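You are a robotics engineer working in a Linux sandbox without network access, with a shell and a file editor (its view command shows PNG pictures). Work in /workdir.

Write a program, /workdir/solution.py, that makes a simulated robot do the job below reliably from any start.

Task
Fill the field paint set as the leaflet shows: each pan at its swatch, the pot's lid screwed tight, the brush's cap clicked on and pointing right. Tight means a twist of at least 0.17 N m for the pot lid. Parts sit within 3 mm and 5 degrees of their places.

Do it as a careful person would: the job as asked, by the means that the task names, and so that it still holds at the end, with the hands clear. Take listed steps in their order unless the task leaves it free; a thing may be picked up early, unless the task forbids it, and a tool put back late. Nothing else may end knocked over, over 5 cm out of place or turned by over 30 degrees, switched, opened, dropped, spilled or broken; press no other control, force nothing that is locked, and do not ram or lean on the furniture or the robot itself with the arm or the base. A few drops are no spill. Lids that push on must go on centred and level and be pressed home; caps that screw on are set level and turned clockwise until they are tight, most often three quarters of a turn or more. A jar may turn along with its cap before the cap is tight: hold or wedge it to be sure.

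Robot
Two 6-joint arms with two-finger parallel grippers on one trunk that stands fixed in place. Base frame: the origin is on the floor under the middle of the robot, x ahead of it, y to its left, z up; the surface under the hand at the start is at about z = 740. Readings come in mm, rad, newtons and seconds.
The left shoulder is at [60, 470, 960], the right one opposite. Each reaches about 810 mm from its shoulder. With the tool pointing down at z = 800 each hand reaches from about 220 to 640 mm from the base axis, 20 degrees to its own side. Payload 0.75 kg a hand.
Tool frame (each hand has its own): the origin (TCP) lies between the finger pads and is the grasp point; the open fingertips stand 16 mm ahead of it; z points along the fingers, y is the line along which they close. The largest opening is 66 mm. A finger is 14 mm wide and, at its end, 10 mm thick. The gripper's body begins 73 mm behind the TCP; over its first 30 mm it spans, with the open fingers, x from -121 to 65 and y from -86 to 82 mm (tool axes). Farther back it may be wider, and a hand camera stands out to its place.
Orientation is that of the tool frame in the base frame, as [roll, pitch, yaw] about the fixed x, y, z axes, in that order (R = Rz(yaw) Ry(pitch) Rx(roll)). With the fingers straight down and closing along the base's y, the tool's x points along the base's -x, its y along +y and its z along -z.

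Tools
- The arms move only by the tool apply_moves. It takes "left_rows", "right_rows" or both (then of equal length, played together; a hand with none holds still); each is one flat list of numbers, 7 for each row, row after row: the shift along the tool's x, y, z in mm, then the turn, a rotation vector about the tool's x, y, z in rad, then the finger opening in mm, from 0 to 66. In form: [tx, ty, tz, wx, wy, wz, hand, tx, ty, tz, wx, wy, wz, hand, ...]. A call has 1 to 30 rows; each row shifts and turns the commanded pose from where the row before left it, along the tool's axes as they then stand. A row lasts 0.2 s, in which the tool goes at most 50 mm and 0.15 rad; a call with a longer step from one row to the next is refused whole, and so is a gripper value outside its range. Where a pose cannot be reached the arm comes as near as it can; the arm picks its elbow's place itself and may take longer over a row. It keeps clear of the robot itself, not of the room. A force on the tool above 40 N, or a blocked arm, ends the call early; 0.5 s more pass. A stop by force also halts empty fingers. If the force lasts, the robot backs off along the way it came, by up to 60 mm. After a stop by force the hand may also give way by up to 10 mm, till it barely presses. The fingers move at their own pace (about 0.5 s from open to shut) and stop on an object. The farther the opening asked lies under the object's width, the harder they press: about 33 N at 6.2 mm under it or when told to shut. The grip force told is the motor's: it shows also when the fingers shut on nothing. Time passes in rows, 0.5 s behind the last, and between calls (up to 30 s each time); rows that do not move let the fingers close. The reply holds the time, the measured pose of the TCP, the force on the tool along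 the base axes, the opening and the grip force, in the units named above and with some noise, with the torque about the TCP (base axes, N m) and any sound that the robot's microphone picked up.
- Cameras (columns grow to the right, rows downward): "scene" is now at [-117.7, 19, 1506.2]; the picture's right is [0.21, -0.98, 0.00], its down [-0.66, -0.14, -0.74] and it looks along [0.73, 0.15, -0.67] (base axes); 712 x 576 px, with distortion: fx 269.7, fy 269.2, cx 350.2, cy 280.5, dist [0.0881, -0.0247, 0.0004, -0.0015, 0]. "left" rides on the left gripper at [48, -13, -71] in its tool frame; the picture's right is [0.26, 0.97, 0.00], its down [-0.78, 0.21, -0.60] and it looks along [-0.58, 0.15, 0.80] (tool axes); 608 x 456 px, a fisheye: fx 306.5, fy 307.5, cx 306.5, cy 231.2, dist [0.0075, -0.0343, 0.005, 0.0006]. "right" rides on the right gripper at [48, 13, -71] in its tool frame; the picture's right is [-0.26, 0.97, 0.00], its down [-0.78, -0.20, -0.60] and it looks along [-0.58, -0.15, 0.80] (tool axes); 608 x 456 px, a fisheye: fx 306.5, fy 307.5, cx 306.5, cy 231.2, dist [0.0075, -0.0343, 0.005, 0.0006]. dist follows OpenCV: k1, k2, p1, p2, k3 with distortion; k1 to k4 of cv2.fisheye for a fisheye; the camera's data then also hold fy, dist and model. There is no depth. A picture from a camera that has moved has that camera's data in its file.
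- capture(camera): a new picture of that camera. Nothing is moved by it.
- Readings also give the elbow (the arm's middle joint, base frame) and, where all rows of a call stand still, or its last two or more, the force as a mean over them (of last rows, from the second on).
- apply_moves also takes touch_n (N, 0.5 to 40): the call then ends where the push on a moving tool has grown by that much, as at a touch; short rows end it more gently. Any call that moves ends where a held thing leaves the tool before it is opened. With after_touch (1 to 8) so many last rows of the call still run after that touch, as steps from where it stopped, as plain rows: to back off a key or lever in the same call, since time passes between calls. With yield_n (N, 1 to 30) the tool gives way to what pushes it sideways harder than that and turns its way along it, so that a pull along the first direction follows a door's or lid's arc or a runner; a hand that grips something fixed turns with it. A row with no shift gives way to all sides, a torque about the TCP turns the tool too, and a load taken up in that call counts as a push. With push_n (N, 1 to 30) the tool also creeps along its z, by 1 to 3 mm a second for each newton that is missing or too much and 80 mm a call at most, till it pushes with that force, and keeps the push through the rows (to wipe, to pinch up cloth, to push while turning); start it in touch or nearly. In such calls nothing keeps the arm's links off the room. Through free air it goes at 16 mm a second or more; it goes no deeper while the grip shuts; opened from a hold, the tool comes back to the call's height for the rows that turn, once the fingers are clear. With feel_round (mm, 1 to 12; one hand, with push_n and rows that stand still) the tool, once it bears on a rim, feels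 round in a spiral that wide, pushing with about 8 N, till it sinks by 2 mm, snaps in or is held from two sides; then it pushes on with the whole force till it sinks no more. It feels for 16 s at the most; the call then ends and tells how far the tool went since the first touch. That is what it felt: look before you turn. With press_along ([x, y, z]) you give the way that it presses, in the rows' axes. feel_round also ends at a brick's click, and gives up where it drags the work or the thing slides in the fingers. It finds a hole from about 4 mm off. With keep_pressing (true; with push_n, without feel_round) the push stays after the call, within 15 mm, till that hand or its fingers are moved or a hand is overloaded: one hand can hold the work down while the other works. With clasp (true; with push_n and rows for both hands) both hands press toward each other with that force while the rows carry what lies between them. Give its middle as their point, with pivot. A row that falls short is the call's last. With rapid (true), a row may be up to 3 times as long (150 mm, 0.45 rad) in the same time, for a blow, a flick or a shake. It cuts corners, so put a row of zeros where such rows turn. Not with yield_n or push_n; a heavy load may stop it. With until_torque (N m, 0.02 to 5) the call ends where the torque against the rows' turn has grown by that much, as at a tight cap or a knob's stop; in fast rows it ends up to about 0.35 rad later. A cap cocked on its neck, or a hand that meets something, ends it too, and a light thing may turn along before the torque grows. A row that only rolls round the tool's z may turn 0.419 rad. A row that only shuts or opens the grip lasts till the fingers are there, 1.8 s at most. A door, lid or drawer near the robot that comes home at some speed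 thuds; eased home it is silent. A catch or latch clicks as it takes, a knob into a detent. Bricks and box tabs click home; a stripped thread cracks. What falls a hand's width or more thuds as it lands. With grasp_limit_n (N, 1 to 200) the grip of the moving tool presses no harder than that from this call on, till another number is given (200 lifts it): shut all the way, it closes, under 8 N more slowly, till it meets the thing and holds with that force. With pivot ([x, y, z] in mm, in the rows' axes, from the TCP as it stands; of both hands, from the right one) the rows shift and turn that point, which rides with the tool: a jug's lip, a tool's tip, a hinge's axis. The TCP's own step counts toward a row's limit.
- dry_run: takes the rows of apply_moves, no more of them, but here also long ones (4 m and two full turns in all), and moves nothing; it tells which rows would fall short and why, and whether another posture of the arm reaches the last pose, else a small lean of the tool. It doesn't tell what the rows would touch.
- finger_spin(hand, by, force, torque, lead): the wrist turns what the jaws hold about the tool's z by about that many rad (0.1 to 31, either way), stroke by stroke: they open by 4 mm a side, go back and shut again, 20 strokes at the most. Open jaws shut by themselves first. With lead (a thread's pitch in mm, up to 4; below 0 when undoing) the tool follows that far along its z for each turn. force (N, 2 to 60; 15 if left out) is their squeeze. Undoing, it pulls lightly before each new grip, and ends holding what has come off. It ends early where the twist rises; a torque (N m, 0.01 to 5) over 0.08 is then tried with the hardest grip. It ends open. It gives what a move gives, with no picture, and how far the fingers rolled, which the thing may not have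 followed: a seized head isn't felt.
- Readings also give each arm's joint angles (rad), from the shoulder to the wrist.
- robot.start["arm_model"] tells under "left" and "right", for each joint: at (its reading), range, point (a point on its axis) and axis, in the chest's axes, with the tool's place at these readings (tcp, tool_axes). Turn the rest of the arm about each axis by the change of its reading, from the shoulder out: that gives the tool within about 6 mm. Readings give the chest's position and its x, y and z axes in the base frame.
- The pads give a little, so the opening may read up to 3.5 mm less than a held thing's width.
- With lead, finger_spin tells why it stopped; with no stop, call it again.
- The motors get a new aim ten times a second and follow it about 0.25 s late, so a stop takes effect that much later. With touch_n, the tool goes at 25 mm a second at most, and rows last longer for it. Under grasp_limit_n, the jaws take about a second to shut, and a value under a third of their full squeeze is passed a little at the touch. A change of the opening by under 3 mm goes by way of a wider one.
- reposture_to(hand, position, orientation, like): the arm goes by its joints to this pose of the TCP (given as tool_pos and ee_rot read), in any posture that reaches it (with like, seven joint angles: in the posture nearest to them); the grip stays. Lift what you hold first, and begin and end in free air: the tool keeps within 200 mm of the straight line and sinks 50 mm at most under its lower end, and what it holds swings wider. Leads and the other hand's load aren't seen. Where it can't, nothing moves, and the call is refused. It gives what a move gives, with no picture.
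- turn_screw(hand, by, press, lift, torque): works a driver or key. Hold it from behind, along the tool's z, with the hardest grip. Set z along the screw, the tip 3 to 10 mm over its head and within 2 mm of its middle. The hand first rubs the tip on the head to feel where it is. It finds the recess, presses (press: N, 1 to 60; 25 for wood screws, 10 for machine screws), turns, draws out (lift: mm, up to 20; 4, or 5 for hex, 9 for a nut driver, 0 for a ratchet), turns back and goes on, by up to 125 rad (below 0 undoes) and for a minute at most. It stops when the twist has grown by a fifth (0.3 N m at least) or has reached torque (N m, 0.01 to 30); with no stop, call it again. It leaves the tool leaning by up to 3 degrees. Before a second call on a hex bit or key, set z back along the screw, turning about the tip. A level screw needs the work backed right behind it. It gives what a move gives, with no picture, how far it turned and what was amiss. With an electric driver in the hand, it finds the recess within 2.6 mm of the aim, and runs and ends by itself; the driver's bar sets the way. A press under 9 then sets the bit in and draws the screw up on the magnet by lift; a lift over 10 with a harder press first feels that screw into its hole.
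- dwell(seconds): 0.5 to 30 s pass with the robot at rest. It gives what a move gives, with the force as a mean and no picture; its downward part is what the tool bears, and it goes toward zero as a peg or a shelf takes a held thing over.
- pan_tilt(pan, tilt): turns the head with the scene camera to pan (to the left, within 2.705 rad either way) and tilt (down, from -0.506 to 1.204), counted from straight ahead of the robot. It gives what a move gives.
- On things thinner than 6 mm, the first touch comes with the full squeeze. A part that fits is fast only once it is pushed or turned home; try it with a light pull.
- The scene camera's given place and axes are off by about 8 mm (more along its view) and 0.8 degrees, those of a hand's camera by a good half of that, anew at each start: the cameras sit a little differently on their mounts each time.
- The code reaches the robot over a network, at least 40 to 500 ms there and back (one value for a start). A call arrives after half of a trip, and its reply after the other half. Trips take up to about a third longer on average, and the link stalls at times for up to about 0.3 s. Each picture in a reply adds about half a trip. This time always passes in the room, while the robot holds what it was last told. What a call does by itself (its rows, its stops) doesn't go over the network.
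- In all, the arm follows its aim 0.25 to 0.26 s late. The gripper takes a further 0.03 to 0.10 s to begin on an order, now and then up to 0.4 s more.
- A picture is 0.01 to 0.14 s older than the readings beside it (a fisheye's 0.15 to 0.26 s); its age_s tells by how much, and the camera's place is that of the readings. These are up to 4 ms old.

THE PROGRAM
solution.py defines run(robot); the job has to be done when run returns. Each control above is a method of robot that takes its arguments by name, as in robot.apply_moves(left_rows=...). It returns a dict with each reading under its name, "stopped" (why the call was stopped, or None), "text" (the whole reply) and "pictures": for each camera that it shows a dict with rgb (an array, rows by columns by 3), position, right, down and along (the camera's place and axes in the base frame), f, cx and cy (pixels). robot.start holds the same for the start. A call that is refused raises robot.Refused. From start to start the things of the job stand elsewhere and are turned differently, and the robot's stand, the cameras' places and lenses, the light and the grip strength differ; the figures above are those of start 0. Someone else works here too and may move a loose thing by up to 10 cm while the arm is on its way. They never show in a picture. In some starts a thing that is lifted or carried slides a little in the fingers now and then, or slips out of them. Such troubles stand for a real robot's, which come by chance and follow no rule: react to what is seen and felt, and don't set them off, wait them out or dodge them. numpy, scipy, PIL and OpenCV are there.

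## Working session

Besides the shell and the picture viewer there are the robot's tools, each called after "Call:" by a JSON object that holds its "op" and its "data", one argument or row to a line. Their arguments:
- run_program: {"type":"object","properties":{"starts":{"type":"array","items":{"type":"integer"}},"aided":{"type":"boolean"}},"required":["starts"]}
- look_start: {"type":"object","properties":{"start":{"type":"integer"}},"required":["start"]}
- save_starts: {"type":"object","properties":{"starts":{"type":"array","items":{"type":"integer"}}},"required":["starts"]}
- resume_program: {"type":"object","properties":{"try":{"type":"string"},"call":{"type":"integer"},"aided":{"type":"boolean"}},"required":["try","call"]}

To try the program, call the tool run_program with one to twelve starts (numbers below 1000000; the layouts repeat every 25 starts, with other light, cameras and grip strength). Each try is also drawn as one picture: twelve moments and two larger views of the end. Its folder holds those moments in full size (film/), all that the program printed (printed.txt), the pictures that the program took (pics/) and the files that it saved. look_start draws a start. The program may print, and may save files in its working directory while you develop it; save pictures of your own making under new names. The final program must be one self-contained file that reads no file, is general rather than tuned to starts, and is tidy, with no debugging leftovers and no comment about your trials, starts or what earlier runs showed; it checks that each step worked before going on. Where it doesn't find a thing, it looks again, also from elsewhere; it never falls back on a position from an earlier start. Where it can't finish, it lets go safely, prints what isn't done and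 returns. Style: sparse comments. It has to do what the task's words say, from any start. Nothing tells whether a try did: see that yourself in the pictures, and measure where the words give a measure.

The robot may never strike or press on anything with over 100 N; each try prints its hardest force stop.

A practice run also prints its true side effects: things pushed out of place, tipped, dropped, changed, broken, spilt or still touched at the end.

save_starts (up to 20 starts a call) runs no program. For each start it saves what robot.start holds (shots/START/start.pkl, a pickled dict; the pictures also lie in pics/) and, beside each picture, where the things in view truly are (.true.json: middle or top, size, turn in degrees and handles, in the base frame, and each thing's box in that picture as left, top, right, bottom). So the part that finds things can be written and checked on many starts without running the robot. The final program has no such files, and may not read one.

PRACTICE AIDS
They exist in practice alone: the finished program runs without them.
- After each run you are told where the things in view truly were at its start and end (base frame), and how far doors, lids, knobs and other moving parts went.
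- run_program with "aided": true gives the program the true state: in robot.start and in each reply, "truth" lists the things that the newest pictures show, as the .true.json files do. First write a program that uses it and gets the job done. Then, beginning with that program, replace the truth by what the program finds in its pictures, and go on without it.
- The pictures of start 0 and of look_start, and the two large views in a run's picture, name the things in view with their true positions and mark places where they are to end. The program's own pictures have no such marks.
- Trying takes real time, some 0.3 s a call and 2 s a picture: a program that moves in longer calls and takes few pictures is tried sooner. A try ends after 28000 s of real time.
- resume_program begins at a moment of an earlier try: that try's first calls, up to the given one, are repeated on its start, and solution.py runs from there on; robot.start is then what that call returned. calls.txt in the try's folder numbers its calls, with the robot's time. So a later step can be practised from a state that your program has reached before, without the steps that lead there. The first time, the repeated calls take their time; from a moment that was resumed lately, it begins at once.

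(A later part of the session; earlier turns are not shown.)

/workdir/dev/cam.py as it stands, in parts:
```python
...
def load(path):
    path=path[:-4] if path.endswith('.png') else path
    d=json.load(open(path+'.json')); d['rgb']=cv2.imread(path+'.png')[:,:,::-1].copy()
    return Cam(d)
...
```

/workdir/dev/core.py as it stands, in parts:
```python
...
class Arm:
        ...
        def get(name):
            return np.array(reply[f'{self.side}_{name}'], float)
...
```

```bash
cd /workdir/runs; sed -n 232,252p 023_start4/log.txt | cut -c1-200; echo; sed -n 203,223p 023_start13/log.txt | cut -c1-200; echo; sed -n 256,300p 023_start3/log.txt | cut -c1-280
```

```text
317 1185s     base [355.67 -93.46 769.06] 93.10 0.35 0.83 288
318 1188s     aim [ 1.35 -0.31 -0.79] [ 0.24 -0.21 -0.07]
319 1190s     dip [2.31 0.7  3.35] [0.2 0.4 1.7] 4.73
320 1194s     dip [-0.27  0.08  4.37] [-5.9 -6.3  4.9] 3.78
324 1201s     base [356.13 -93.13 768.99] 93.19 0.40 0.82 404
324 1201s   sits mixing plate [ 0.55 -0.36 -0.01] [-0.25  0.04  0.11] 0.97 0.89 324
324 1201s == pot
324 1207s   plan pot right 2.53 lean 0.00 skew 0.00 None
326 1214s     spot pot [ 352.85 -283.51  772.06] 5.99 0.08 0.94 1.00
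326 1224s   plan pot right 0.32 lean 0.00 skew 0.00 None
328 1232s     at grip [-0.51 -0.01 -0.15] 0.15 [ 1.5 -0.1  1.2]
329 1235s     width 37.20 42.00
329 1235s   TROUBLE the fingers did not close on the pot
331 1238s == pot
331 1250s   plan pot right 0.62 lean 0.00 skew 0.00 None
333 1260s     spot pot [ 351.92 -283.49  772.12] 4.50 0.11 0.94 1.00
333 1269s   plan pot right 0.29 lean 0.00 skew 0.00 None
335 1278s     at grip [-0.95 -0.61  0.01] -0.01 [ 0.5 -0.3  1.2]
336 1281s     width 37.40 42.00
336 1281s   TROUBLE the fingers did not close on the pot
338 1284s == pot

256  983s     dip [1.33 1.57 2.65] [-3.5  5.3  0. ] 7.00
257  988s     dip [-0.56 -0.29  5.  ] [-3.8  5.   2.1] 4.99
261  998s     base [336.13 -54.14 769.35] -88.92 0.16 0.94 672
261  998s   sits mixing plate [ 0.28  0.43 -0.15] [-0.23 -0.29 -0.11] 0.99 1.00 261
261  998s == pot
261 1009s   plan pot right 2.45 lean 0.00 skew 0.00 None
264 1026s     spot pot [ 344.04 -268.17  771.03] -1.63 0.01 0.03 1.00
264 1037s   plan pot right 2.00 lean 8.00 skew 0.00 None
266 1048s     spot pot [ 296.64 -282.26  771.74] 3.70 0.30 0.87 1.00
266 1055s   plan pot right 0.31 lean 8.00 skew 0.00 None
268 1063s     at grip [-0.17  0.27  0.09] -0.11 [1.2 0.9 2.1]
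269 1065s     width 37.20 42.00
269 1065s   TROUBLE the fingers did not close on the pot
271 1069s == pot
271 1076s   plan pot right 0.62 lean 8.00 skew 0.00 None
273 1084s     spot pot [ 296.18 -281.38  772.03] 8.62 0.51 0.88 1.00
273 1092s   plan pot right 0.30 lean 8.00 skew 0.00 None
275 1101s     at grip [1.15 0.19 0.35] -0.20 [0.3 1.  1.8]
276 1104s     width 37.30 42.00
276 1104s   TROUBLE the fingers did not close on the pot
278 1108s == pot

321 1051s    height 4.72
323 1054s     aim [-0.   -0.21 -0.67] [ 0.06 -0.12  0.01]
326 1072s     twist 0.10 turned 5.61 dz -2.60 [-1.9 -3.6 12.6] [-0.16  0.12  0.03] pot [354.0, -93.0, 784.0] y-19 t0 | lid [354.0, -93.0, 802.0] y32 t0 []
333 1093s     base [380.12 -19.31 768.45] -91.97 0.29 0.90 399
333 1093s   sits lid [-0.48 -0.24  2.21] [-0.3  -0.1   0.15] 0.84 1.00 333
333 1093s    height 2.21
335 1097s     aim [-0.04 -0.07 -0.78] [0.06 0.22 0.12]
338 1120s STOPPED apply_moves stopped in row 20 (right hand): the torque grew by the amount asked; the commanded pose is now the measured one
338 1120s     twist 0.10 turned 3.74 dz -1.78 [-1.3 -1.3  5.9] [-0.08 -0.09 -0.04] pot [354.0, -93.0, 784.0] y-27 t1 | lid [354.0, -93.0, 801.0] y177 t1 ['stopped in row 20 (right hand): the torque grew by the amount asked; the commanded pose is now the measured one']
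344 1134s     base [380.06 -19.28 768.52] -91.90 0.37 0.88 421
344 1134s   sits lid [-0.54 -0.67  0.27] [-0.34 -0.08 -1.06] 0.85 1.00 344
344 1134s    height 0.27
344 1134s == pot
344 1134s   plan pot right 2.63 lean 0.00 skew 0.00 None
346 1140s     base [380.29 -18.25 768.96] -92.10 0.23 0.87 568
346 1141s     spot pot [349.39 -91.55 783.85] -5.81 0.22 0.95 1.00
346 1141s   plan pot right 0.68 lean 0.00 skew 0.00 None
350 1148s     aim [0.86 0.36 0.73] [ 0.17 -0.14  0.18]
350 1148s     at grip [ 0.3  -0.88 -0.72] 0.73 [-1.2 -2.   0.8]
351 1150s     width 42.60 44.50
353 1155s     held [ 0.61  0.13 -2.27] [-1.88  0.98 -0.19] 0.82 0.80 353
353 1155s   meeting [410. -80. 860.] 11.95
355 1165s     held [-0.06 -0.02 -0.02] [ 0.04  0.01 -0.  ] 0.85 0.80 355
359 1177s     holder [-0.32  0.59  0.38] 39.60 [-2.6   3.61  0.28] pot [412.0, -82.0, 857.0] y-138 t46 | lid [413.0, -94.0, 869.0] y70 t46
360 1188s STOPPED apply_moves stopped in row 19 (left hand): the held thing left the tool; the commanded pose is now the measured one
360 1188s     twist 0.35 turned 1.44 dz -8.71 [-0.3  0.6 -0.3] [-0.01 -0.01 -0.02] pot [417.0, -89.0, 849.0] y170 t42 | lid [416.0, -100.0, 861.0] y-7 t42 ['stopped in row 19 (left hand): the held thing left the tool; the commanded pose is now the measured one']
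362 1195s   TROUBLE the right arm was stopped: stopped in row 19 (left hand): the held thing left the tool; the commanded pose is now the measured one
363 1199s   set down pot [ 363.27 -177.5   771.  ] 45.00
371 1235s     spot pot [ 365.13 -175.06  771.06] 46.29 0.16 1.00 1.00
373 1239s == pot
373 1240s   plan pot right 1.40 lean 0.00 skew 0.00 None
375 1245s     spot pot [ 364.95 -175.23  770.45] 45.11 0.07 1.00 1.00
375 1246s   plan pot right 0.38 lean 0.00 skew 0.00 None
377 1250s     at grip [-0.13  0.23  0.78] -0.78 [ 0.  -0.3  2.3]
378 1253s     width 42.60 44.50
380 1259s     held [ 0.59  0.02 -1.58] [-0.21  0.49 -0.02] 0.95 0.80 380
380 1259s   meeting [410. -80. 860.] 11.95
382 1269s     held [ 0.08  0.02 -0.  ] [0.   0.05 0.  ] 0.87 0.80 382
386 1286s     holder [-1.36  1.53 -1.28] 39.10 [-3.93  4.63  0.96] pot [411.0, -83.0, 858.0] y-114 t45 | lid [411.0, -94.0, 870.0] y71 t45
387 1296s STOPPED apply_moves stopped in row 13 (left hand): the held thing left the tool; the commanded pose is now the measured one
387 1296s     twist 0.35 turned 0.92 dz -10.71 [ 1.4 -0.5 -1.5] [ 0.02  0.06 -0.02] pot [415.0, -89.0, 849.0] y-166 t43 | lid [414.0, -100.0, 861.0] y17 t43 ['stopped in row 13 (left hand): the held thing left the tool; the commanded pose is now the measured one']
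389 1305s   TROUBLE the right arm was stopped: stopped in row 13 (left hand): the held thing left the tool; the commanded pose is now the measured one
390 1310s   set down pot [ 339.27 -177.5   771.  ] 45.00
398 1345s     spot pot [ 341.62 -175.55  771.11] 45.38 0.15 0.99 1.00
400 1348s == pot
```

```bash
cd /workdir/runs; for f in 01[5-9]*/log.txt 02*/log.txt; do grep -H -B1 "width .* 42.00" $f | grep -v "^--" | cut -c1-120 | paste - - | sed 's/\t[^ ]*log.txt:/ /' | head -2; done 2>/dev/null | cut -c1-200; grep -h "width" 023*/log.txt | awk '{print $5, $4}' | sort -n | awk '{a[$1]=a[$1]" "$2} END{for(k in a) print k":"a[k]}' | cut -c1-400
```

```text
015_start3/log.txt-313  749s     at grip [-0.79  0.12  0.47] -0.47 [ 0.3 -0.2  2.7] 314  752s     width 38.20 42.00
015_start8/log.txt-311  801s     at grip [ 0.21 -0.24  0.43] -0.40 [0.1 0.  1.8] 312  803s     width 38.00 42.00
016_start3/log.txt- 46  195s     at grip [ 1.95 -0.26  1.09] -1.11 [-0.2 -1.   1.1]  47  197s     width 37.60 42.00
016_start4/log.txt- 48  202s     at grip [-1.19 -0.06  0.25] -0.24 [-2.9 -1.3  0.8]  49  202s     width 37.80 42.00
016_start8/log.txt- 44  173s     at grip [-0.42 -1.04  0.29] -0.34 [0.8 1.6 1.1]  45  175s     width 38.20 42.00
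017_start3/log.txt- 44  199s     at grip [ 0.64 -0.27 -0.39] 0.39 [1.1 1.1 2.7]  45  200s     width 38.20 42.00
017_start4/log.txt- 44  203s     at grip [0.71 0.19 0.46] -0.47 [-0.1 -0.7  1.9]  45  205s     width 38.00 42.00
017_start8/log.txt- 44  195s     at grip [-0.06 -0.03  0.13] -0.13 [1.4 0.7 1.4]  45  196s     width 38.00 42.00
021_start0/log.txt- 44  245s     at grip [ 0.11 -0.86  0.14] -0.14 [ 0.  -0.4  2. ]  45  247s     width 37.80 42.00
021_start3/log.txt- 48  267s     at grip [ 0.65  0.19 -0.38] 0.37 [-0.2  0.5  1.9]  49  269s     width 38.20 42.00
021_start4/log.txt- 44  248s     at grip [-0.58  0.25  0.08] -0.08 [0.2 0.8 1.8]  45  249s     width 38.00 42.00
021_start4/log.txt- 58  316s     at grip [-0.7   0.16  0.12] -0.11 [0.8 0.8 1.6]  59  318s     width 38.10 42.00
023_start0/log.txt-380 1235s     at grip [ 0.58 -0.18  0.9 ] -0.90 [ 1.7 -0.6  0.4] 381 1237s     width 37.70 42.00
023_start13/log.txt-268 1063s     at grip [-0.17  0.27  0.09] -0.11 [1.2 0.9 2.1] 269 1065s     width 37.20 42.00
023_start13/log.txt-275 1101s     at grip [1.15 0.19 0.35] -0.20 [0.3 1.  1.8] 276 1104s     width 37.30 42.00
023_start3/log.txt-290  967s     at grip [-0.45 -0.07  0.12] -0.11 [0.4 0.8 1.6] 291  969s     width 38.10 42.00
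023_start4/log.txt-328 1232s     at grip [-0.51 -0.01 -0.15] 0.15 [ 1.5 -0.1  1.2] 329 1235s     width 37.20 42.00
023_start4/log.txt-335 1278s     at grip [-0.95 -0.61  0.01] -0.01 [ 0.5 -0.3  1.2] 336 1281s     width 37.40 42.00
023_start8/log.txt-297 1079s     at grip [-0.53  0.21  0.09] -0.15 [0.2 0.8 1.4] 298 1081s     width 37.90 42.00
48.00: 46.70 46.80 46.90 47.00 47.00 47.10 47.10 47.20 47.30
12.00: 10.50 10.60 10.60 10.60 10.60 10.70 10.80 10.90 10.90 10.90 10.90 11.00 11.00 11.00 11.00 11.10 11.10 11.40
35.80: 34.70 34.90 35.10 36.70
44.50: 42.20 42.40 42.40 42.50 42.50 42.60 42.60 42.60 42.60 42.60 42.60 42.60 42.70 43.00
42.00: 36.80 37.00 37.00 37.20 37.20 37.20 37.20 37.20 37.20 37.30 37.30 37.30 37.30 37.30 37.40 37.50 37.70 37.90 38.10
19.00: 17.60 17.60 17.70 17.70 17.70 17.70 17.80 17.80 17.80 17.90 17.90 18.00 18.00 18.10
30.00: 23.80 28.50 28.60 28.60 28.60 28.60 28.70 28.70 28.70 28.70 28.70 28.70 28.70 28.70 28.70 28.70 28.80 28.80 28.80 28.80 28.80 28.80 28.80 28.80 28.80 28.80 28.80 28.80 28.80 28.80 28.80 28.80 28.80 28.80 28.80 28.90 28.90 28.90 28.90 28.90 28.90 28.90 28.90 28.90 28.90 28.90 28.90 29.00 29.00 29.00 29.00 29.00 29.00 29.00 29.00 29.00 29.00 29.00 29.10 29.10 29.10 29.10 29.30 29.50
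24.00: 22.70 22.70 22.90 23.00
```

```bash
cd /workdir/runs; for f in 021_start*/log.txt 023_start8/log.txt 023_start0/log.txt 023_start3/log.txt; do echo $f; grep "twist\|holder" $f | sed "s/\['stopped in row \([0-9]*\) ([a-z]* hand): \(the [a-z]*\).*/STOP \1 \2/; s/\[[0-9.]*, [-0-9.]*, [0-9.]*\] //g" | cut -c1-170; done
```

```text
021_start0/log.txt
 83  373s     twist 0.10 turned -5.59 dz -2.38 [-3.1  5.4  9.7] [0.15 0.05 0.07] pot y154 t0 | lid y101 t0 []
 95  423s     twist 0.10 turned -3.89 dz -1.29 [-0.2  0.3  4. ] [-0.03  0.07 -0.05] pot y141 t0 | lid y-121 t1 STOP 22 the torque
114  491s     holder [-0.54 -1.66  0.68] 39.10 [-2.64 -2.97  0.8 ] pot y-58 t45 | lid y24 t45
115  493s     twist 0.10 turned -0.16 dz 1.83 [ 1.8 -0.7 -0.4] [-0.03 -0.19 -0.19] pot y-58 t45 | lid y16 t45 STOP 3 the torque
116  496s     twist 0.17 turned -0.10 dz -0.24 [-1.3  1.2  0. ] [-0.01 -0.22 -0.18] pot y-57 t45 | lid y12 t45 STOP 4 the torque
117  498s     twist 0.24 turned -0.12 dz 0.52 [ 1.3 -0.6 -0.3] [ 0.   -0.12 -0.26] pot y-61 t45 | lid y7 t45 STOP 4 the torque
118  500s     twist 0.35 turned -0.05 dz -0.03 [-0.1  0.2 -0.2] [-0.05 -0.28 -0.12] pot y-67 t45 | lid y5 t45 STOP 3 the torque
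021_start3/log.txt
 84  379s     twist 0.10 turned 5.60 dz -2.79 [-2.7 -2.9 11.6] [-0.12  0.13  0.01] pot y-24 t0 | lid y33 t0 []
 96  426s     twist 0.10 turned 3.79 dz -1.40 [-1.  -2.   4.3] [ 0.   -0.11 -0.03] pot y-35 t0 | lid y175 t0 STOP 20 the torque
118  495s     holder [0.02 0.58 1.5 ] 39.40 [-2.47  3.03  0.29] pot y-12 t44 | lid y-171 t44
119  498s     twist 0.10 turned 0.24 dz -3.62 [ 1.6  1.4 -0.2] [-0.01  0.08 -0.04] pot y-12 t44 | lid y179 t44 STOP 4 the torque
120  501s     twist 0.17 turned 0.08 dz -0.02 [1.2 2.  0.4] [-0.03  0.07 -0.06] pot y-12 t44 | lid y176 t44 STOP 3 the torque
121  505s     twist 0.24 turned 0.47 dz -0.91 [ 1.5  1.2 -0.3] [-0.02  0.05 -0.02] pot y-34 t44 | lid y155 t44 STOP 7 the torque
122  507s     twist 0.35 turned 0.04 dz -0.09 [-1.3 -1.  -1.6] [ 0.15  0.05 -0.22] pot y-37 t44 | lid y153 t44 STOP 3 the torque
021_start4/log.txt
 95  433s     twist 0.10 turned 5.59 dz -2.30 [-1.8 -4.8 17.7] [-0.19  0.33  0.03] pot y-53 t2 | lid y-47 t2 []
110  488s     twist 0.10 turned 3.88 dz -1.47 [-0.4 -0.2  6.4] [-0.2   0.16 -0.08] pot y-66 t1 | lid y90 t1 STOP 20 the torque
132  567s     holder [1.46 0.33 0.82] 39.80 [-3.9   5.46  1.01] pot y-23 t44 | lid y135 t44
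133  570s     twist 0.10 turned 0.14 dz 1.49 [1.3 0.  0. ] [-0.1   0.19 -0.09] pot y-23 t44 | lid y126 t44 STOP 3 the torque
134  573s     twist 0.17 turned 0.20 dz -0.61 [ 1.   0.5 -0.6] [-0.12  0.27 -0.13] pot y-27 t44 | lid y112 t44 STOP 3 the torque
135  576s     twist 0.24 turned 0.16 dz -0.93 [-1.1 -0.6  0. ] [-0.08  0.26 -0.17] pot y-30 t44 | lid y100 t44 STOP 3 the torque
136  579s     twist 0.35 turned 0.05 dz -0.05 [-0.7 -0.6 -0.4] [-0.09  0.22 -0.17] pot y-35 t44 | lid y97 t44 STOP 3 the torque
021_start8/log.txt
023_start8/log.txt
333 1185s     twist 0.10 turned 5.60 dz -2.71 [-0.4 -2.6 11.7] [-0.21  0.16  0.03] pot y-9 t0 | lid y42 t0 []
345 1229s     twist 0.10 turned 3.99 dz -1.59 [-1.1 -1.   6.4] [-0.08 -0.05 -0.07] pot y-36 t1 | lid y173 t1 STOP 21 the torque
364 1310s     holder [-0.06  0.27  0.25] 38.80 [-2.97  4.44  0.32] pot y-128 t45 | lid y90 t45
365 1332s     twist 0.35 turned 2.17 dz 0.45 [-1.1 -0.6 -0.2] [-0.09 -0.23  0.21] pot y148 t45 | lid y-26 t45 []
390 1443s     holder [0.47 0.87 0.46] 39.30 [-2.76  3.78  1.32] pot y-99 t45 | lid y91 t45
391 1449s     twist 0.35 turned 0.40 dz -0.11 [ 0.2 -0.4  0. ] [-0.12  0.11 -0.08] pot y-129 t45 | lid y60 t45 STOP 7 the torque
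023_start0/log.txt
418 1383s     twist 0.10 turned -5.59 dz -2.81 [-3.5  6.5  8.8] [-0.05  0.    0.07] pot y147 t1 | lid y100 t1 []
430 1437s     twist 0.10 turned -3.79 dz -1.67 [-3.3  2.9  4.4] [ 0.    0.03 -0.04] pot y145 t0 | lid y-117 t0 STOP 21 the torque
450 1520s     holder [-0.09 -1.84  0.67] 39.70 [-3.69 -4.7   0.83] pot y-44 t45 | lid y35 t45
451 1529s     twist 0.35 turned -0.54 dz 2.79 [ 2.2 -0.4 -0.7] [-0.04 -0.2  -0.23] pot y-60 t45 | lid y10 t45 STOP 9 the torque
023_start3/log.txt
326 1072s     twist 0.10 turned 5.61 dz -2.60 [-1.9 -3.6 12.6] [-0.16  0.12  0.03] pot y-19 t0 | lid y32 t0 []
338 1120s     twist 0.10 turned 3.74 dz -1.78 [-1.3 -1.3  5.9] [-0.08 -0.09 -0.04] pot y-27 t1 | lid y177 t1 STOP 20 the torque
359 1177s     holder [-0.32  0.59  0.38] 39.60 [-2.6   3.61  0.28] pot y-138 t46 | lid y70 t46
360 1188s     twist 0.35 turned 1.44 dz -8.71 [-0.3  0.6 -0.3] [-0.01 -0.01 -0.02] pot y170 t42 | lid y-7 t42 STOP 19 the held
386 1286s     holder [-1.36  1.53 -1.28] 39.10 [-3.93  4.63  0.96] pot y-114 t45 | lid y71 t45
387 1296s     twist 0.35 turned 0.92 dz -10.71 [ 1.4 -0.5 -1.5] [ 0.02  0.06 -0.02] pot y-166 t43 | lid y17 t43 STOP 13 the held
413 1404s     holder [-0.5   3.01 -1.35] 39.20 [-2.83  4.42  0.53] pot y-112 t44 | lid y72 t45
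414 1421s     twist 0.35 turned 2.16 dz 2.28 [-2.2  1.1  0.1] [ 0.   -0.06  0.21] pot y140 t46 | lid y-37 t46 []
439 1511s     holder [-0.76  0.88  0.1 ] 39.50 [-3.87  4.27  1.02] pot y-111 t44 | lid y74 t44
440 1523s     twist 0.35 turned 0.97 dz -10.43 [-0.3 -0.2 -0.3] [0.02 0.11 0.06] pot y-168 t41 | lid y15 t41 STOP 13 the held
466 1632s     holder [-0.54  2.05 -1.88] 39.50 [-2.18  3.32  0.88] pot y-110 t45 | lid y75 t45
467 1646s     twist 0.35 turned 0.99 dz -6.47 [-0.5  4.5  0.9] [ 0.15  0.07 -0.06] pot y-166 t43 | lid y16 t43 STOP 14 the held
493 1743s     holder [-0.93  2.33 -1.22] 39.40 [-4.06  4.63  0.15] pot y-107 t45 | lid y77 t45
494 1759s     twist 0.35 turned 2.18 dz 1.26 [-2.1  0.1 -0.3] [ 0.07 -0.05  0.27] pot y143 t46 | lid y-34 t46 []
522 1859s     holder [-0.98  1.33  0.32] 39.40 [-2.19  3.35  0.38] pot y-106 t46 | lid y79 t46
523 1873s     twist 0.35 turned 1.44 dz -7.67 [ 0.   1.5 -0.2] [ 0.07  0.   -0.03] pot y176 t41 | lid y-1 t41 STOP 19 the held
551 1981s     holder [-0.8   3.07 -1.56] 39.70 [-3.07  3.52  0.5 ] pot y-103 t44 | lid y81 t44
552 2003s     twist 0.35 turned 2.18 dz 2.68 [-0.3  1.4  0.7] [ 0.05 -0.12  0.26] pot y146 t47 | lid y-31 t47 []
```

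```bash
cd /workdir/dev; cat > t20.py <<'EOF'
import pickle,sys,numpy as np
from scipy.spatial.transform import Rotation as R
np.set_printoptions(precision=3,suppress=True,linewidth=200)
for run in sys.argv[1:]:
    L=pickle.load(open(f'../runs/{run}/log.pkl','rb'))
    print(run)
    for i,(name,kw,r,t) in enumerate(L['calls']):
        if 'until_torque' in kw and 'push_n' not in kw:
            side='left' if 'left_rows' in kw else 'right'; o='left' if side=='right' else 'right'
            def tz(r,s,axis=None):
                z=R.from_euler('xyz',r[s+'_ee_rot']).as_matrix()[:,2] if axis is None else axis
                return float(z@np.array(r[s+'_moment'])),z
            p=next(c[2] for c in L['calls'][:i][::-1] if side+'_moment' in c[2])
            a,z=tz(p,side);b,_=tz(r,side)
            print(i+1,kw['until_torque'],'turner before %.3f after %.3f'%(a,b),'holder before %.3f after %.3f'%(tz(p,o,z)[0],tz(r,o,z)[0]),'gripF',r[side+'_gripper_force'],r[o+'_gripper_force'],'w',r[side+'_gripper_width'],r[o+'_gripper_width'],(r['stopped'] or '')[:60])
    # free roll friction
    v=[]
    for i,(name,kw,r,t) in enumerate(L['calls']):
        for side in ('left','right'):
            if side+'_rows' in kw and 'until_torque' not in kw:
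                rows=np.reshape(kw[side+'_rows'],(-1,7))
                if abs(rows[:,5].sum())>0.5:
                    z=R.from_euler('xyz',r[side+'_ee_rot']).as_matrix()[:,2]
                    v.append(np.sign(rows[:,5].sum())*(z@np.array(r[side+'_moment'])))
    print('free roll',np.mean(v),np.std(v),len(v))
EOF
python t20.py 021_start0 021_start3 021_start4 023_start8 023_start0 023_start3
```

```text
021_start0
115 0.1 turner before -0.003 after 0.267 holder before 0.109 after -0.240 gripF 25.5 26.3 w 42.7 39.1 stopped in row 3 (left hand): the torque grew by the amount 
116 0.17 turner before 0.267 after 0.283 holder before -0.240 after -0.302 gripF 26.1 25.4 w 42.7 39.2 stopped in row 4 (left hand): the torque grew by the amount 
117 0.24 turner before 0.283 after 0.266 holder before -0.302 after -0.175 gripF 25.8 26.6 w 42.7 39.4 stopped in row 4 (left hand): the torque grew by the amount 
118 0.35 turner before 0.266 after 0.284 holder before -0.175 after -0.253 gripF 26.4 27.8 w 42.7 39.6 stopped in row 3 (left hand): the torque grew by the amount 
free roll 0.0027397032638409122 0.026261943456422274 29
021_start3
119 0.1 turner before -0.050 after 0.084 holder before 0.141 after -0.149 gripF 21.0 20.5 w 42.6 39.2 stopped in row 4 (right hand): the torque grew by the amount
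120 0.17 turner before 0.084 after 0.091 holder before -0.148 after 0.029 gripF 20.6 19.7 w 42.6 39.1 stopped in row 3 (right hand): the torque grew by the amount
121 0.24 turner before 0.091 after 0.049 holder before 0.029 after 0.005 gripF 20.1 18.9 w 42.6 39.0 stopped in row 7 (right hand): the torque grew by the amount
122 0.35 turner before 0.049 after 0.196 holder before 0.005 after -0.103 gripF 19.9 19.7 w 42.6 39.2 stopped in row 3 (right hand): the torque grew by the amount
free roll 0.003370016828663536 0.021409292047439108 95
021_start4
133 0.1 turner before -0.015 after 0.197 holder before -0.089 after -0.259 gripF 18.0 29.5 w 42.4 39.8 stopped in row 3 (right hand): the torque grew by the amount
134 0.17 turner before 0.197 after 0.281 holder before -0.258 after -0.242 gripF 18.0 28.1 w 42.4 39.0 stopped in row 3 (right hand): the torque grew by the amount
135 0.24 turner before 0.281 after 0.302 holder before -0.242 after -0.217 gripF 18.6 28.1 w 42.4 39.5 stopped in row 3 (right hand): the torque grew by the amount
136 0.35 turner before 0.302 after 0.276 holder before -0.217 after -0.206 gripF 17.5 29.6 w 42.4 40.1 stopped in row 3 (right hand): the torque grew by the amount
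free roll -0.0012981520208212806 0.01967631538510383 82
023_start8
365 0.35 turner before -0.007 after -0.310 holder before -0.056 after 0.345 gripF 22.0 15.2 w 42.6 38.8 
391 0.35 turner before 0.042 after 0.135 holder before 0.119 after -0.069 gripF 21.6 23.5 w 43.0 38.9 stopped in row 7 (right hand): the torque grew by the amount
free roll 1.6461265084391084e-05 0.02197998677178511 57
023_start0
451 0.35 turner before 0.060 after 0.302 holder before 0.037 after -0.305 gripF 26.1 30.1 w 42.5 39.2 stopped in row 9 (left hand): the torque grew by the amount 
free roll -0.005736251588802386 0.023514674772510808 82
023_start3
360 0.35 turner before -0.094 after 0.008 holder before 0.194 after -0.043 gripF 20.4 0.1 w 42.3 36.7 stopped in row 19 (left hand): the held thing left the tool;
387 0.35 turner before 0.006 after 0.055 holder before -0.133 after 0.050 gripF 17.5 3.7 w 42.4 35.2 stopped in row 13 (left hand): the held thing left the tool;
414 0.35 turner before -0.023 after -0.193 holder before -0.018 after 0.232 gripF 17.4 15.8 w 42.6 39.3 
440 0.35 turner before -0.016 after 0.030 holder before -0.064 after 0.094 gripF 17.8 1.7 w 42.4 34.9 stopped in row 13 (left hand): the held thing left the tool;
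467 0.35 turner before -0.051 after 0.094 holder before 0.023 after -0.115 gripF 18.1 10.5 w 42.4 38.1 stopped in row 14 (left hand): the held thing left the tool;
494 0.35 turner before -0.030 after -0.229 holder before -0.085 after 0.234 gripF 15.8 15.0 w 42.5 38.9 
523 0.35 turner before -0.022 after 0.023 holder before -0.084 after 0.108 gripF 15.6 7.0 w 42.6 37.5 stopped in row 19 (left hand): the held thing left the tool;
552 0.35 turner before -0.051 after -0.271 holder before 0.129 after 0.160 gripF 18.0 15.9 w 42.5 39.0 
free roll -0.004842878148882843 0.023001640833268323 76
```

```bash
cd /workdir/runs; awk '/== cap/{f=1} f' 023_start0/log.txt | grep -v "sits [a-z]* pan" | cut -c1-230 | head -75
```

```text
484 1657s == cap
486 1665s     spot cap [385.36 308.87 764.7 ] -3.92 0.19 0.96 1.00
486 1665s mouth 0.24
486 1670s   plan cap left 11.40 lean 0.00 skew 0.00 [440.37 271.67]
488 1679s     spot cap [385.75 308.5  764.46] -3.98 0.13 0.94 1.00
488 1684s   plan cap left 9.34 lean 0.00 skew 0.00 [440.37 271.67]
490 1691s     at grip [-0.07  0.44  0.29] -0.29 [-0.1 -0.3  1.4]
491 1694s     width 11.00 12.00
493 1701s     held [ 0.03 -0.05 -0.06] [ 0.   -0.1  -0.26] 0.96 0.62 493
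493 1701s   set down cap [440.37 271.67 757.  ] -22.50
500 1718s     spot cap [440.7  272.65 756.7 ] -22.26 0.12 0.97 1.00
500 1718s == cap
500 1718s   plan cap left 2.72 lean 0.00 skew 0.00 None
502 1723s     spot cap [440.64 272.71 756.98] -22.34 0.02 0.97 1.00
502 1723s   seek cap
504 1730s     base [388.19  83.15 768.2 ] -93.84 0.60 0.85 242
506 1739s     spot cap [439.62 272.8  756.39] -22.73 0.18 0.99 1.00
506 1739s mouth 0.53
506 1739s   plan cap left 4.51 lean 0.00 skew 0.00 None
508 1748s     spot cap [440.58 272.43 756.59] -22.35 0.05 0.92 1.00
508 1748s   seek cap
510 1756s     base [389.61  85.7  769.21] -93.54 0.02 0.72 287
513 1769s     spot cap [439.43 272.56 756.48] -22.60 0.18 0.99 1.00
513 1769s mouth 0.53
513 1770s   plan cap left 4.55 lean 0.00 skew 0.00 None
515 1777s     spot cap [440.46 272.38 756.98] -22.33 0.04 0.95 1.00
515 1778s   seek cap
517 1786s     base [388.4   84.62 769.12] -93.90 0.26 0.69 329
519 1793s     base [388.83  85.52 767.73] -93.77 0.23 0.80 119
522 1805s     spot cap [438.51 273.53 757.08] 157.25 0.39 1.00 1.00
522 1805s mouth 0.55
522 1805s   plan cap left 4.34 lean 0.00 skew 0.00 None
524 1816s     spot cap [440.53 272.54 756.74] -22.35 0.06 0.97 1.00
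524 1816s   seek cap
526 1823s     base [388.29  83.04 768.67] -93.87 0.59 0.85 260
528 1832s     spot cap [439.38 272.74 756.51] -22.68 0.22 0.97 1.00
528 1832s mouth 0.53
528 1833s   plan cap left 4.52 lean 0.00 skew 0.00 None
530 1841s     spot cap [440.69 272.44 756.68] -22.42 0.03 0.92 1.00
530 1841s   seek cap
532 1847s     base [389.57  85.92 769.06] -93.59 0.03 0.73 289
535 1859s     spot cap [439.5  272.9  756.53] -22.67 0.23 0.99 1.00
535 1859s mouth 0.54
535 1859s   plan cap left 4.53 lean 0.00 skew 0.00 None
537 1866s     spot cap [440.51 272.43 756.74] -22.32 0.02 0.95 1.00
537 1867s   TROUBLE the cap was not seen at rest
539 1871s == cap
539 1871s   seek cap
541 1879s     base [388.52  84.55 769.38] -93.84 0.23 0.71 338
543 1886s     base [388.95  85.43 767.79] -93.81 0.30 0.84 127
546 1899s     spot cap [433.97 274.3  755.04] -20.06 5.55 0.88 1.00
546 1899s mouth 0.70
546 1899s   plan cap left 3.84 lean 0.00 skew 0.00 None
548 1907s     spot cap [440.69 272.41 756.5 ] -22.47 1.37 1.00 1.00
548 1907s   plan cap left 2.52 lean 0.00 skew 0.00 None
550 1911s     at grip [0.43 0.6  0.31] -0.33 [-2.5  1.   0.9]
551 1913s     width 10.90 12.00
553 1920s     held [-0.53 -0.01 -0.24] [ 0.   -0.06 -0.08] 0.95 0.75 553
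555 1929s     held [-0.02 -0.06 -0.1 ] [ 0.   -0.02 -0.02] 0.91 0.75 555
555 1929s     base [387.48  84.48 769.74] -93.86 0.17 0.93 416
556 1937s     aim [ 0.13  1.05 -0.33] [0.02 0.06 0.01]
557 1940s     entry [ 1.6  -0.15 -0.18] [-4.   7.6  2.2] base [390.0, 82.0, 760.0] y-94 t0 | brush [316.0, 45.0, 770.0] y175 t90 | cap [310.0, -46.0, 769.0] y175 t91
558 1948s     slid [ 1.64 -0.06 -0.23] [ 2.3 -6.9 -2.3] base [390.0, 82.0, 760.0] y-94 t0 | brush [317.0, 48.0, 770.0] y176 t90 | cap [312.0, -17.0, 770.0] y175 t93
562 1956s     base [387.03  84.36 769.99] -93.86 0.11 0.86 215
562 1956s   sits cap [24.88  0.58  0.83] [0.09 0.68 0.1 ] 0.92 1.00 562
562 1956s == cap
565 1972s     hold [-97.59 -68.23  -0.65] [-4.2  7.1 25.5] base [390.0, 82.0, 760.0] y-94 t0
567 2000s     base [388.64  85.15 769.06] -93.76 0.07 0.68 351
567 2000s   sits cap [22.8   1.18 -1.96] [0.15 2.14 0.54] 0.79 1.00 567
569 2029s     aim [-0.36 -0.46  1.08] [ 0.16 -0.29 -0.01]
570 2047s     push 3 [3.62 0.8  0.65] [-2.3 -5.5  0.9] base [390.0, 82.0, 760.0] y-94 t0 | brush [317.0, 50.0, 770.0] y176 t90 | cap [314.0, 9.0, 770.0] y175 t90 []
571 2057s     push 0 [3.41 0.89 0.64] [-3.8 -8.9  3. ] base [390.0, 82.0, 760.0] y-94 t0 | brush [317.0, 50.0, 770.0] y176 t90 | cap [314.0, 9.0, 770.0] y176 t90 []
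572 2069s     push -3 [3.36 1.09 0.51] [ -6.6 -17.4  13. ] base [390.0, 82.0, 760.0] y-94 t0 | brush [317.0, 50.0, 770.0] y176 t90 | cap [314.0, 9.0, 770.0] y176 t90 []
573 2080s     push -6 [3.06 1.13 0.49] [-12.1 -28.4  18.2] base [390.0, 82.0, 760.0] y-94 t0 | brush [317.0, 50.0, 770.0] y176 t90 | cap [315.0, 9.0, 770.0] y176 t90 []
576 2104s     base [388.67  85.24 768.68] -93.84 0.16 0.65 309
```

```bash
cd /workdir/runs; awk '/== cap/{f=1} f' 023_start13/log.txt | grep -v "sits [a-z]* pan" | cut -c1-250 | sed -n 1,50p; echo; awk '/== cap/{f=1} f' 023_start3/log.txt | grep -v "sits [a-z]* pan" | cut -c1-200 | sed -n 1,26p; echo;  awk '/== cap/{f=1} f' 023_start4/log.txt | grep -v "sits [a-z]* pan" | cut -c1-200 | sed -n 1,20p
```

```text
337 1402s == cap
339 1408s     spot cap [316.93 167.96 765.8 ] 1.02 0.19 0.83 1.00
339 1408s mouth 0.17
339 1415s   plan cap left 16.62 lean 0.00 skew 0.00 [370.51 105.96]
341 1426s     spot cap [317.4  167.63 765.27] 0.72 0.13 0.90 1.00
341 1432s   plan cap left 14.68 lean 0.00 skew 0.00 [370.51 105.96]
343 1443s     at grip [-0.32  0.13 -0.24] 0.24 [-0.9  2.2  2.1]
344 1447s     width 10.90 12.00
346 1454s     held [-0.43 -0.1  -0.11] [ 0.    0.02 -0.02] 0.96 0.63 346
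346 1454s   set down cap [370.51 105.96 757.  ] -112.50
353 1477s     spot cap [370.23 106.6  758.8 ] -112.65 0.22 1.00 1.00
353 1477s == cap
353 1478s   plan cap right 7.38 lean 16.00 skew 0.00 None
356 1490s     spot cap [370.34 106.23 756.82] -113.21 0.43 1.00 1.00
356 1490s   plan cap right 5.03 lean 16.00 skew 0.00 None
358 1495s     at grip [ 1.52 -0.18  0.41] -0.83 [-0.8 -0.8  1.3]
359 1497s     width 11.10 12.00
361 1504s     held [-0.22  0.12 -0.08] [-0.01  0.13 -0.05] 1.00 0.25 361
363 1516s     held [0.05 0.18 0.08] [-0.01 -0.01 -0.04] 0.96 0.25 363
363 1516s     base [335.75 -53.75 768.62] -89.17 0.42 0.83 249
364 1523s     aim [0.57 0.43 1.78] [ 0.02 -0.15 -0.1 ]
365 1528s     entry [ 0.86  0.71 -0.24] [ 0.  -0.2  5.1] base [339.0, -59.0, 760.0] y-90 t0 | brush [269.0, -103.0, 770.0] y-180 t90 | cap [270.0, -192.0, 770.0] y-180 t90
366 1537s     slid [ 2.44  0.77 -1.13] [-2.6 -6.3  5.5] base [339.0, -59.0, 760.0] y-90 t0 | brush [270.0, -97.0, 770.0] y-179 t90 | cap [270.0, -163.0, 770.0] y179 t94
370 1546s     base [335.59 -54.66 769.05] -89.26 0.31 0.75 433
370 1547s   sits cap [16.41  0.44 -5.11] [-0.12 -3.47 -0.35] 0.85 1.00 370
370 1547s == cap
370 1555s   plan cap right 87.63 lean 38.00 skew 0.00 None
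372 1571s     base [335.93 -54.18 769.02] -89.23 0.51 0.67 391
372 1571s     spot cap [ 266.16 -159.03  770.23] -88.49 0.40 0.72 1.00
375 1591s     spot cap [ 265.11 -132.71  779.86] -88.33 0.10 0.59 1.00
375 1591s mouth 0.34
375 1591s   plan cap right 4.93 lean 0.00 skew 0.00 None
378 1609s     spot cap [ 267.94 -196.    746.09] -90.95 0.03 0.15 1.00
381 1626s     spot cap [ 264.55 -131.    781.59] -88.02 2.60 0.64 1.00
381 1626s   seek cap
384 1642s     base [336.06 -54.24 769.4 ] -89.03 0.11 0.73 366
387 1657s     spot cap [ 266.58 -157.04  772.54] -89.34 0.26 0.74 1.00
387 1657s mouth 0.06
387 1657s   plan cap right 5.28 lean 0.00 skew 0.00 None
390 1673s     base [336.19 -54.34 768.53] -89.36 0.36 0.76 453
390 1673s     spot cap [ 266.17 -159.19  770.46] -88.87 0.29 0.75 1.00
390 1674s   plan cap right 1.85 lean 0.00 skew 0.00 None
392 1680s     at grip [ 0.01 -0.83 -0.22] 0.22 [0.2 1.7 1.4]
393 1683s     width 11.00 12.00
395 1693s     held [0.36 0.15 0.18] [-0.   -0.1   0.06] 1.00 0.30 395
397 1702s     held [ 0.   -0.01  0.  ] [-0.    0.01 -0.06] 1.00 0.30 397
397 1703s     base [335.59 -54.19 768.05] -89.05 0.36 0.93 299
398 1711s     aim [0.07 1.17 0.08] [ 0.02 -0.12 -0.08]
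399 1716s     entry [-0.13  0.33  0.46] [0.3 0.4 3.3] base [340.0, -59.0, 760.0] y-90 t0 | brush [269.0, -124.0, 770.0] y-179 t90 | cap [270.0, -191.0, 769.0] y-180 t91
400 1725s     slid [3.18 0.81 0.07] [-2.5 -6.9  6.3] base [340.0, -58.0, 760.0] y-90 t0 | brush [269.0, -109.0, 770.0] y-179 t89 | cap [270.0, -165.0, 770.0] y180 t93

581 2109s == cap
583 2117s     spot cap [373.45 201.72 765.25] 177.00 0.01 0.94 1.00
583 2117s mouth 0.27
583 2123s   plan cap left 16.41 lean 0.00 skew 0.00 [483.27 134.5 ]
585 2132s     spot cap [375.52 201.63 764.95] -2.96 0.15 0.90 1.00
585 2140s   plan cap left 14.45 lean 0.00 skew 0.00 [483.27 134.5 ]
587 2150s     at grip [-0.07  0.7   0.37] -0.37 [1.  0.4 0.8]
588 2151s     width 10.90 12.00
590 2157s     held [ 0.31 -0.06  0.05] [-0.01  0.07  0.09] 0.99 0.69 590
590 2157s   set down cap [483.27 134.5  757.  ] 0.00
597 2173s     spot cap [483.   133.93 757.29] 0.09 0.01 0.97 1.00
597 2173s == cap
597 2173s   plan cap left 8.31 lean 24.00 skew 0.00 None
599 2177s     spot cap [483.48 133.9  756.47] 0.01 0.02 1.00 0.68
599 2177s   plan cap left 6.83 lean 24.00 skew 0.00 None
601 2181s     at grip [ 0.02 -1.33 -0.91] 0.82 [-3.4  2.8  0.7]
602 2182s     width 11.00 12.00
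604 2188s     held [-0.03 -0.24 -3.2 ] [-0.15 -0.55  0.03] 0.96 0.77 604
606 2198s     held [0.04 0.06 0.09] [-0.01 -0.01 -0.03] 0.89 0.77 606
606 2199s     base [382.01 -18.5  769.14] -92.06 0.17 0.91 304
606 2199s   TROUBLE the left hand cannot reach [ 306. -170.  775.]
607 2208s   set down cap [507.27 110.5  757.  ] -67.50
614 2233s     spot cap [508.35 109.37 758.68] -67.79 0.10 0.99 0.68
616 2237s == cap
616 2237s   plan cap left 6.86 lean 24.00 skew 0.00 None
618 2242s     spot cap [508.64 109.29 758.85] -67.79 0.08 1.00 0.64

396 1581s == cap
398 1591s     spot cap [361.55 176.39 765.8 ] -178.76 0.23 0.90 1.00
398 1591s mouth 0.19
398 1597s   plan cap left 12.04 lean 0.00 skew 0.00 [457.63 126.75]
400 1609s     spot cap [363.59 176.79 765.92] 0.92 0.21 0.93 1.00
400 1614s   plan cap left 10.18 lean 0.00 skew 0.00 [457.63 126.75]
402 1622s     at grip [ 0.01 -0.36  0.59] -0.59 [0.  0.2 1.1]
403 1625s     width 11.00 12.00
405 1632s     held [-0.02 -0.14  0.03] [ 0.   -0.01 -0.33] 0.96 0.62 405
405 1632s   set down cap [457.63 126.75 757.  ] -135.00
412 1656s     spot cap [459.3  125.69 758.01] -135.27 0.06 0.97 1.00
412 1656s == cap
412 1656s   plan cap left 4.42 lean 8.00 skew 0.00 None
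414 1666s     spot cap [459.91 125.78 757.95] -135.49 0.29 1.00 1.00
414 1666s   plan cap left 1.84 lean 8.00 skew 0.00 None
416 1670s     at grip [-0.08 -0.54 -1.17] 1.17 [ 0.3 -1.9  1.6]
417 1673s     width 11.40 12.00
419 1680s     held [-0.1  -0.17 -0.01] [0.04 0.16 0.32] 0.91 0.40 419
419 1681s   TROUBLE the left hand cannot reach [426. -29. 809.]
419 1681s Traceback (most recent call last):
```

```bash
cd /workdir/dev; python - <<'EOF'
import pickle
L=pickle.load(open('../runs/023_start0/log.pkl','rb'))
for i in (569,570,572):
    name,kw,r,t=L['calls'][i]
    print(i+1,name,[k for k in r if k not in('truth','text')] if i==569 else '')
    print('\n'.join(l[:200] for l in r['text'].split('\n') if not l.startswith(('left','truth','chest','head'))))
import re,glob
for f in glob.glob('../runs/023*/log.pkl'):
    L=pickle.load(open(f,'rb'))
    for i,(name,kw,r,t) in enumerate(L['calls']):
        for l in r['text'].split('\n'):
            if re.search('click|sound|thud|heard|microph',l) and not l.startswith('truth'): print(f,i+1,l[:200])
EOF
sed -n '/^576 /,$p' ../runs/023_start0/log.txt | grep -v " pan " | cut -c1-200 | head -30
```

```text
570 apply_moves ['stopped', 'time_s', 'left_tool_pos', 'left_ee_rot', 'left_ft_force', 'left_moment', 'left_gripper_width', 'left_gripper_force', 'left_joint angles', 'left_elbow', 'right_tool_pos', 'right_ee_rot', 'right_ft_force', 'right_moment', 'right_gripper_width', 'right_gripper_force', 'right_joint angles', 'right_elbow', "right joints allow a turn about the tool's z of", 'chest position', 'chest axes', 'head pan, tilt', 'pictures']
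time_s: 1336.8
right_tool_pos: [317.3, -34.5, 787.6]
right_ee_rot: [3.075, 0.319, -1.749]
right_ft_force: [-2.3, -5.5, 0.9]
right_moment: [0.06, -0.02, 0.0]
right_gripper_width: 0.1
right_gripper_force: 23.1
right_joint angles: [0.962, 0.621, 0.0, 1.646, 0.326, 0.637, -0.682]
right_elbow: [188.9, -287.1, 1169.1]
right joints allow a turn about the tool's z of: [3.665, -2.269]
571 apply_moves 
time_s: 1338.6
right_tool_pos: [317.4, -34.1, 787.7]
right_ee_rot: [3.07, 0.314, -1.744]
right_ft_force: [-3.8, -8.9, 3.0]
right_moment: [0.02, -0.05, 0.01]
right_gripper_width: 0.1
right_gripper_force: 22.5
right_joint angles: [0.96, 0.625, 0.0, 1.637, 0.328, 0.649, -0.689]
right_elbow: [188.9, -287.1, 1169.1]
right joints allow a turn about the tool's z of: [3.665, -2.269]
573 apply_moves 
time_s: 1343.0
right_tool_pos: [317.6, -33.4, 787.7]
right_ee_rot: [3.058, 0.297, -1.756]
right_ft_force: [-12.1, -28.4, 18.2]
right_moment: [-0.33, 0.24, 0.02]
right_gripper_width: 0.1
right_gripper_force: 22.5
right_joint angles: [0.962, 0.634, 0.0, 1.614, 0.316, 0.681, -0.663]
right_elbow: [186.0, -284.6, 1165.4]
right joints allow a turn about the tool's z of: [3.665, -2.269]
576 2104s     base [388.67  85.24 768.68] -93.84 0.16 0.65 309
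576 2104s   sits cap [-0.77  0.85  0.42] [-0.2   1.57  0.62] 0.54 1.00 576
577 2122s == cap
577 2122s   TROUBLE no way was found to bring the cap to its place
581 2128s == cap
581 2128s   TROUBLE no way was found to bring the cap to its place
581 2128s == cap
581 2128s   TROUBLE no way was found to bring the cap to its place
581 2128s == cap
581 2129s   TROUBLE no way was found to bring the cap to its place
584 2143s     base [388.42  84.89 768.71] -93.86 0.13 0.69 616
584 2144s   sits eraser [ 0.69 -0.24  0.41] [ 0.24  1.4  -0.03] 0.86 1.00 584
584 2144s   sits mixing plate [-0.09 -0.1   0.27] [0.34 0.13 0.13] 0.98 0.87 584
584 2144s   sits pot [ 0.53 -0.22  0.35] [0.22 0.09 0.46] 1.00 0.48 584
584 2144s   sits brush [-1.45  0.39 -0.21] [-0.01  0.18 -0.12] 1.00 0.62 584
587 2157s     base [387.82  84.99 768.95] -93.79 0.11 0.78 642
590 2172s     base [388.44  84.69 768.37] -93.87 0.21 0.68 575
593 2187s     base [387.81  84.89 769.47] -93.80 0.10 0.78 468
598 2213s     base [388.17  84.52 768.56] -93.90 0.24 0.68 604
601 2226s     base [387.82  84.68 769.5 ] -93.81 0.07 0.79 621
601 2226s == yellow pan
604 2244s     base [387.81  83.89 768.85] -93.93 0.55 0.61 463
606 2251s     at grip [ 0.75 -0.08 -0.66] 0.55 [ 1.8 -0.2  2.3]
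607 2254s     width 29.00 30.00
609 2259s     held [-0.1   0.08 -0.1 ] [ 0.02 -0.15  0.03] 0.98 1.00 609
611 2264s     held [-0.   -0.02  0.  ] [ 0.04 -0.18 -0.  ] 0.97 1.00 611
611 2266s     base [387.58  84.13 768.46] -93.80 0.62 0.61 388
612 2272s     aim [ 0.02 -0.18 -0.03] [ 0.04  0.01 -0.11]
613 2274s     dip [2.23 2.57 3.51] [ 2.2 -1.3  2.8] 6.79
614 2279s     dip [0.41 0.86 5.91] [-6.   5.4  0.4] 4.39
```

```bash
cd /workdir/dev; python - <<'EOF'
import pickle
L=pickle.load(open('../runs/023_start0/log.pkl','rb'))
for i in (556,557,568,569,570,572,575):
    name,kw,r,t=L['calls'][i]
    T=r.get('truth'); T=T['things'] if isinstance(T,dict) else T
    print(i+1,name)
    for t in T or []:
        if any(n in t['name'] for n in('brush','base')): print('   ',t if i==556 else (t['name'],t['centre'],t['yaw']))
EOF
ls ../runs/023_start0/pics | tail -22 | tr '\n' ' '
```

```text
557 apply_moves
    {'name': 'paint set base', 'centre': [390.0, 82.0, 760.0], 'size': [226.0, 170.0, 18.0], 'yaw': -94.0, 'tilt': 0, 'foot_top_z': [751.0, 769.0]}
    {'name': 'pocket brush', 'centre': [316.0, 45.0, 770.0], 'size': [12.0, 12.0, 116.0], 'yaw': 175.0, 'tilt': 90, 'foot_top_z': [762.0, 777.0]}
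    {'name': 'brush cap', 'centre': [310.0, -46.0, 769.0], 'size': [12.0, 12.0, 54.0], 'yaw': 175.0, 'tilt': 91, 'foot_top_z': [762.0, 777.0]}
558 apply_moves
    ('paint set base', [390.0, 82.0, 760.0], -94.0)
    ('pocket brush', [317.0, 48.0, 770.0], 176.0)
    ('brush cap', [312.0, -17.0, 770.0], 175.0)
569 apply_moves
    ('paint set base', [390.0, 82.0, 760.0], -94.0)
    ('pocket brush', [317.0, 48.0, 770.0], 176.0)
    ('brush cap', [313.0, -16.0, 770.0], 176.0)
570 apply_moves
    ('paint set base', [390.0, 82.0, 760.0], -94.0)
    ('pocket brush', [317.0, 50.0, 770.0], 176.0)
    ('brush cap', [314.0, 9.0, 770.0], 175.0)
571 apply_moves
    ('paint set base', [390.0, 82.0, 760.0], -94.0)
    ('pocket brush', [317.0, 50.0, 770.0], 176.0)
    ('brush cap', [314.0, 9.0, 770.0], 176.0)
573 apply_moves
    ('paint set base', [390.0, 82.0, 760.0], -94.0)
    ('pocket brush', [317.0, 50.0, 770.0], 176.0)
    ('brush cap', [315.0, 9.0, 770.0], 176.0)
576 capture
    ('paint set base', [390.0, 82.0, 760.0], -94.0)
    ('pocket brush', [317.0, 50.0, 770.0], 176.0)
    ('brush cap', [315.0, 9.0, 770.0], 176.0)
638_left.json 638_left.png 641_right.json 641_right.png 644_left.json 644_left.png 647_right.json 647_right.png 651_left.json 651_left.png 653_left.json 653_left.png 656_right.json 656_right.png 659_left.json 659_left.png 664_left.json 664_left.png 666_left.json 666_left.png 673_left.json 673_left.png 
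```

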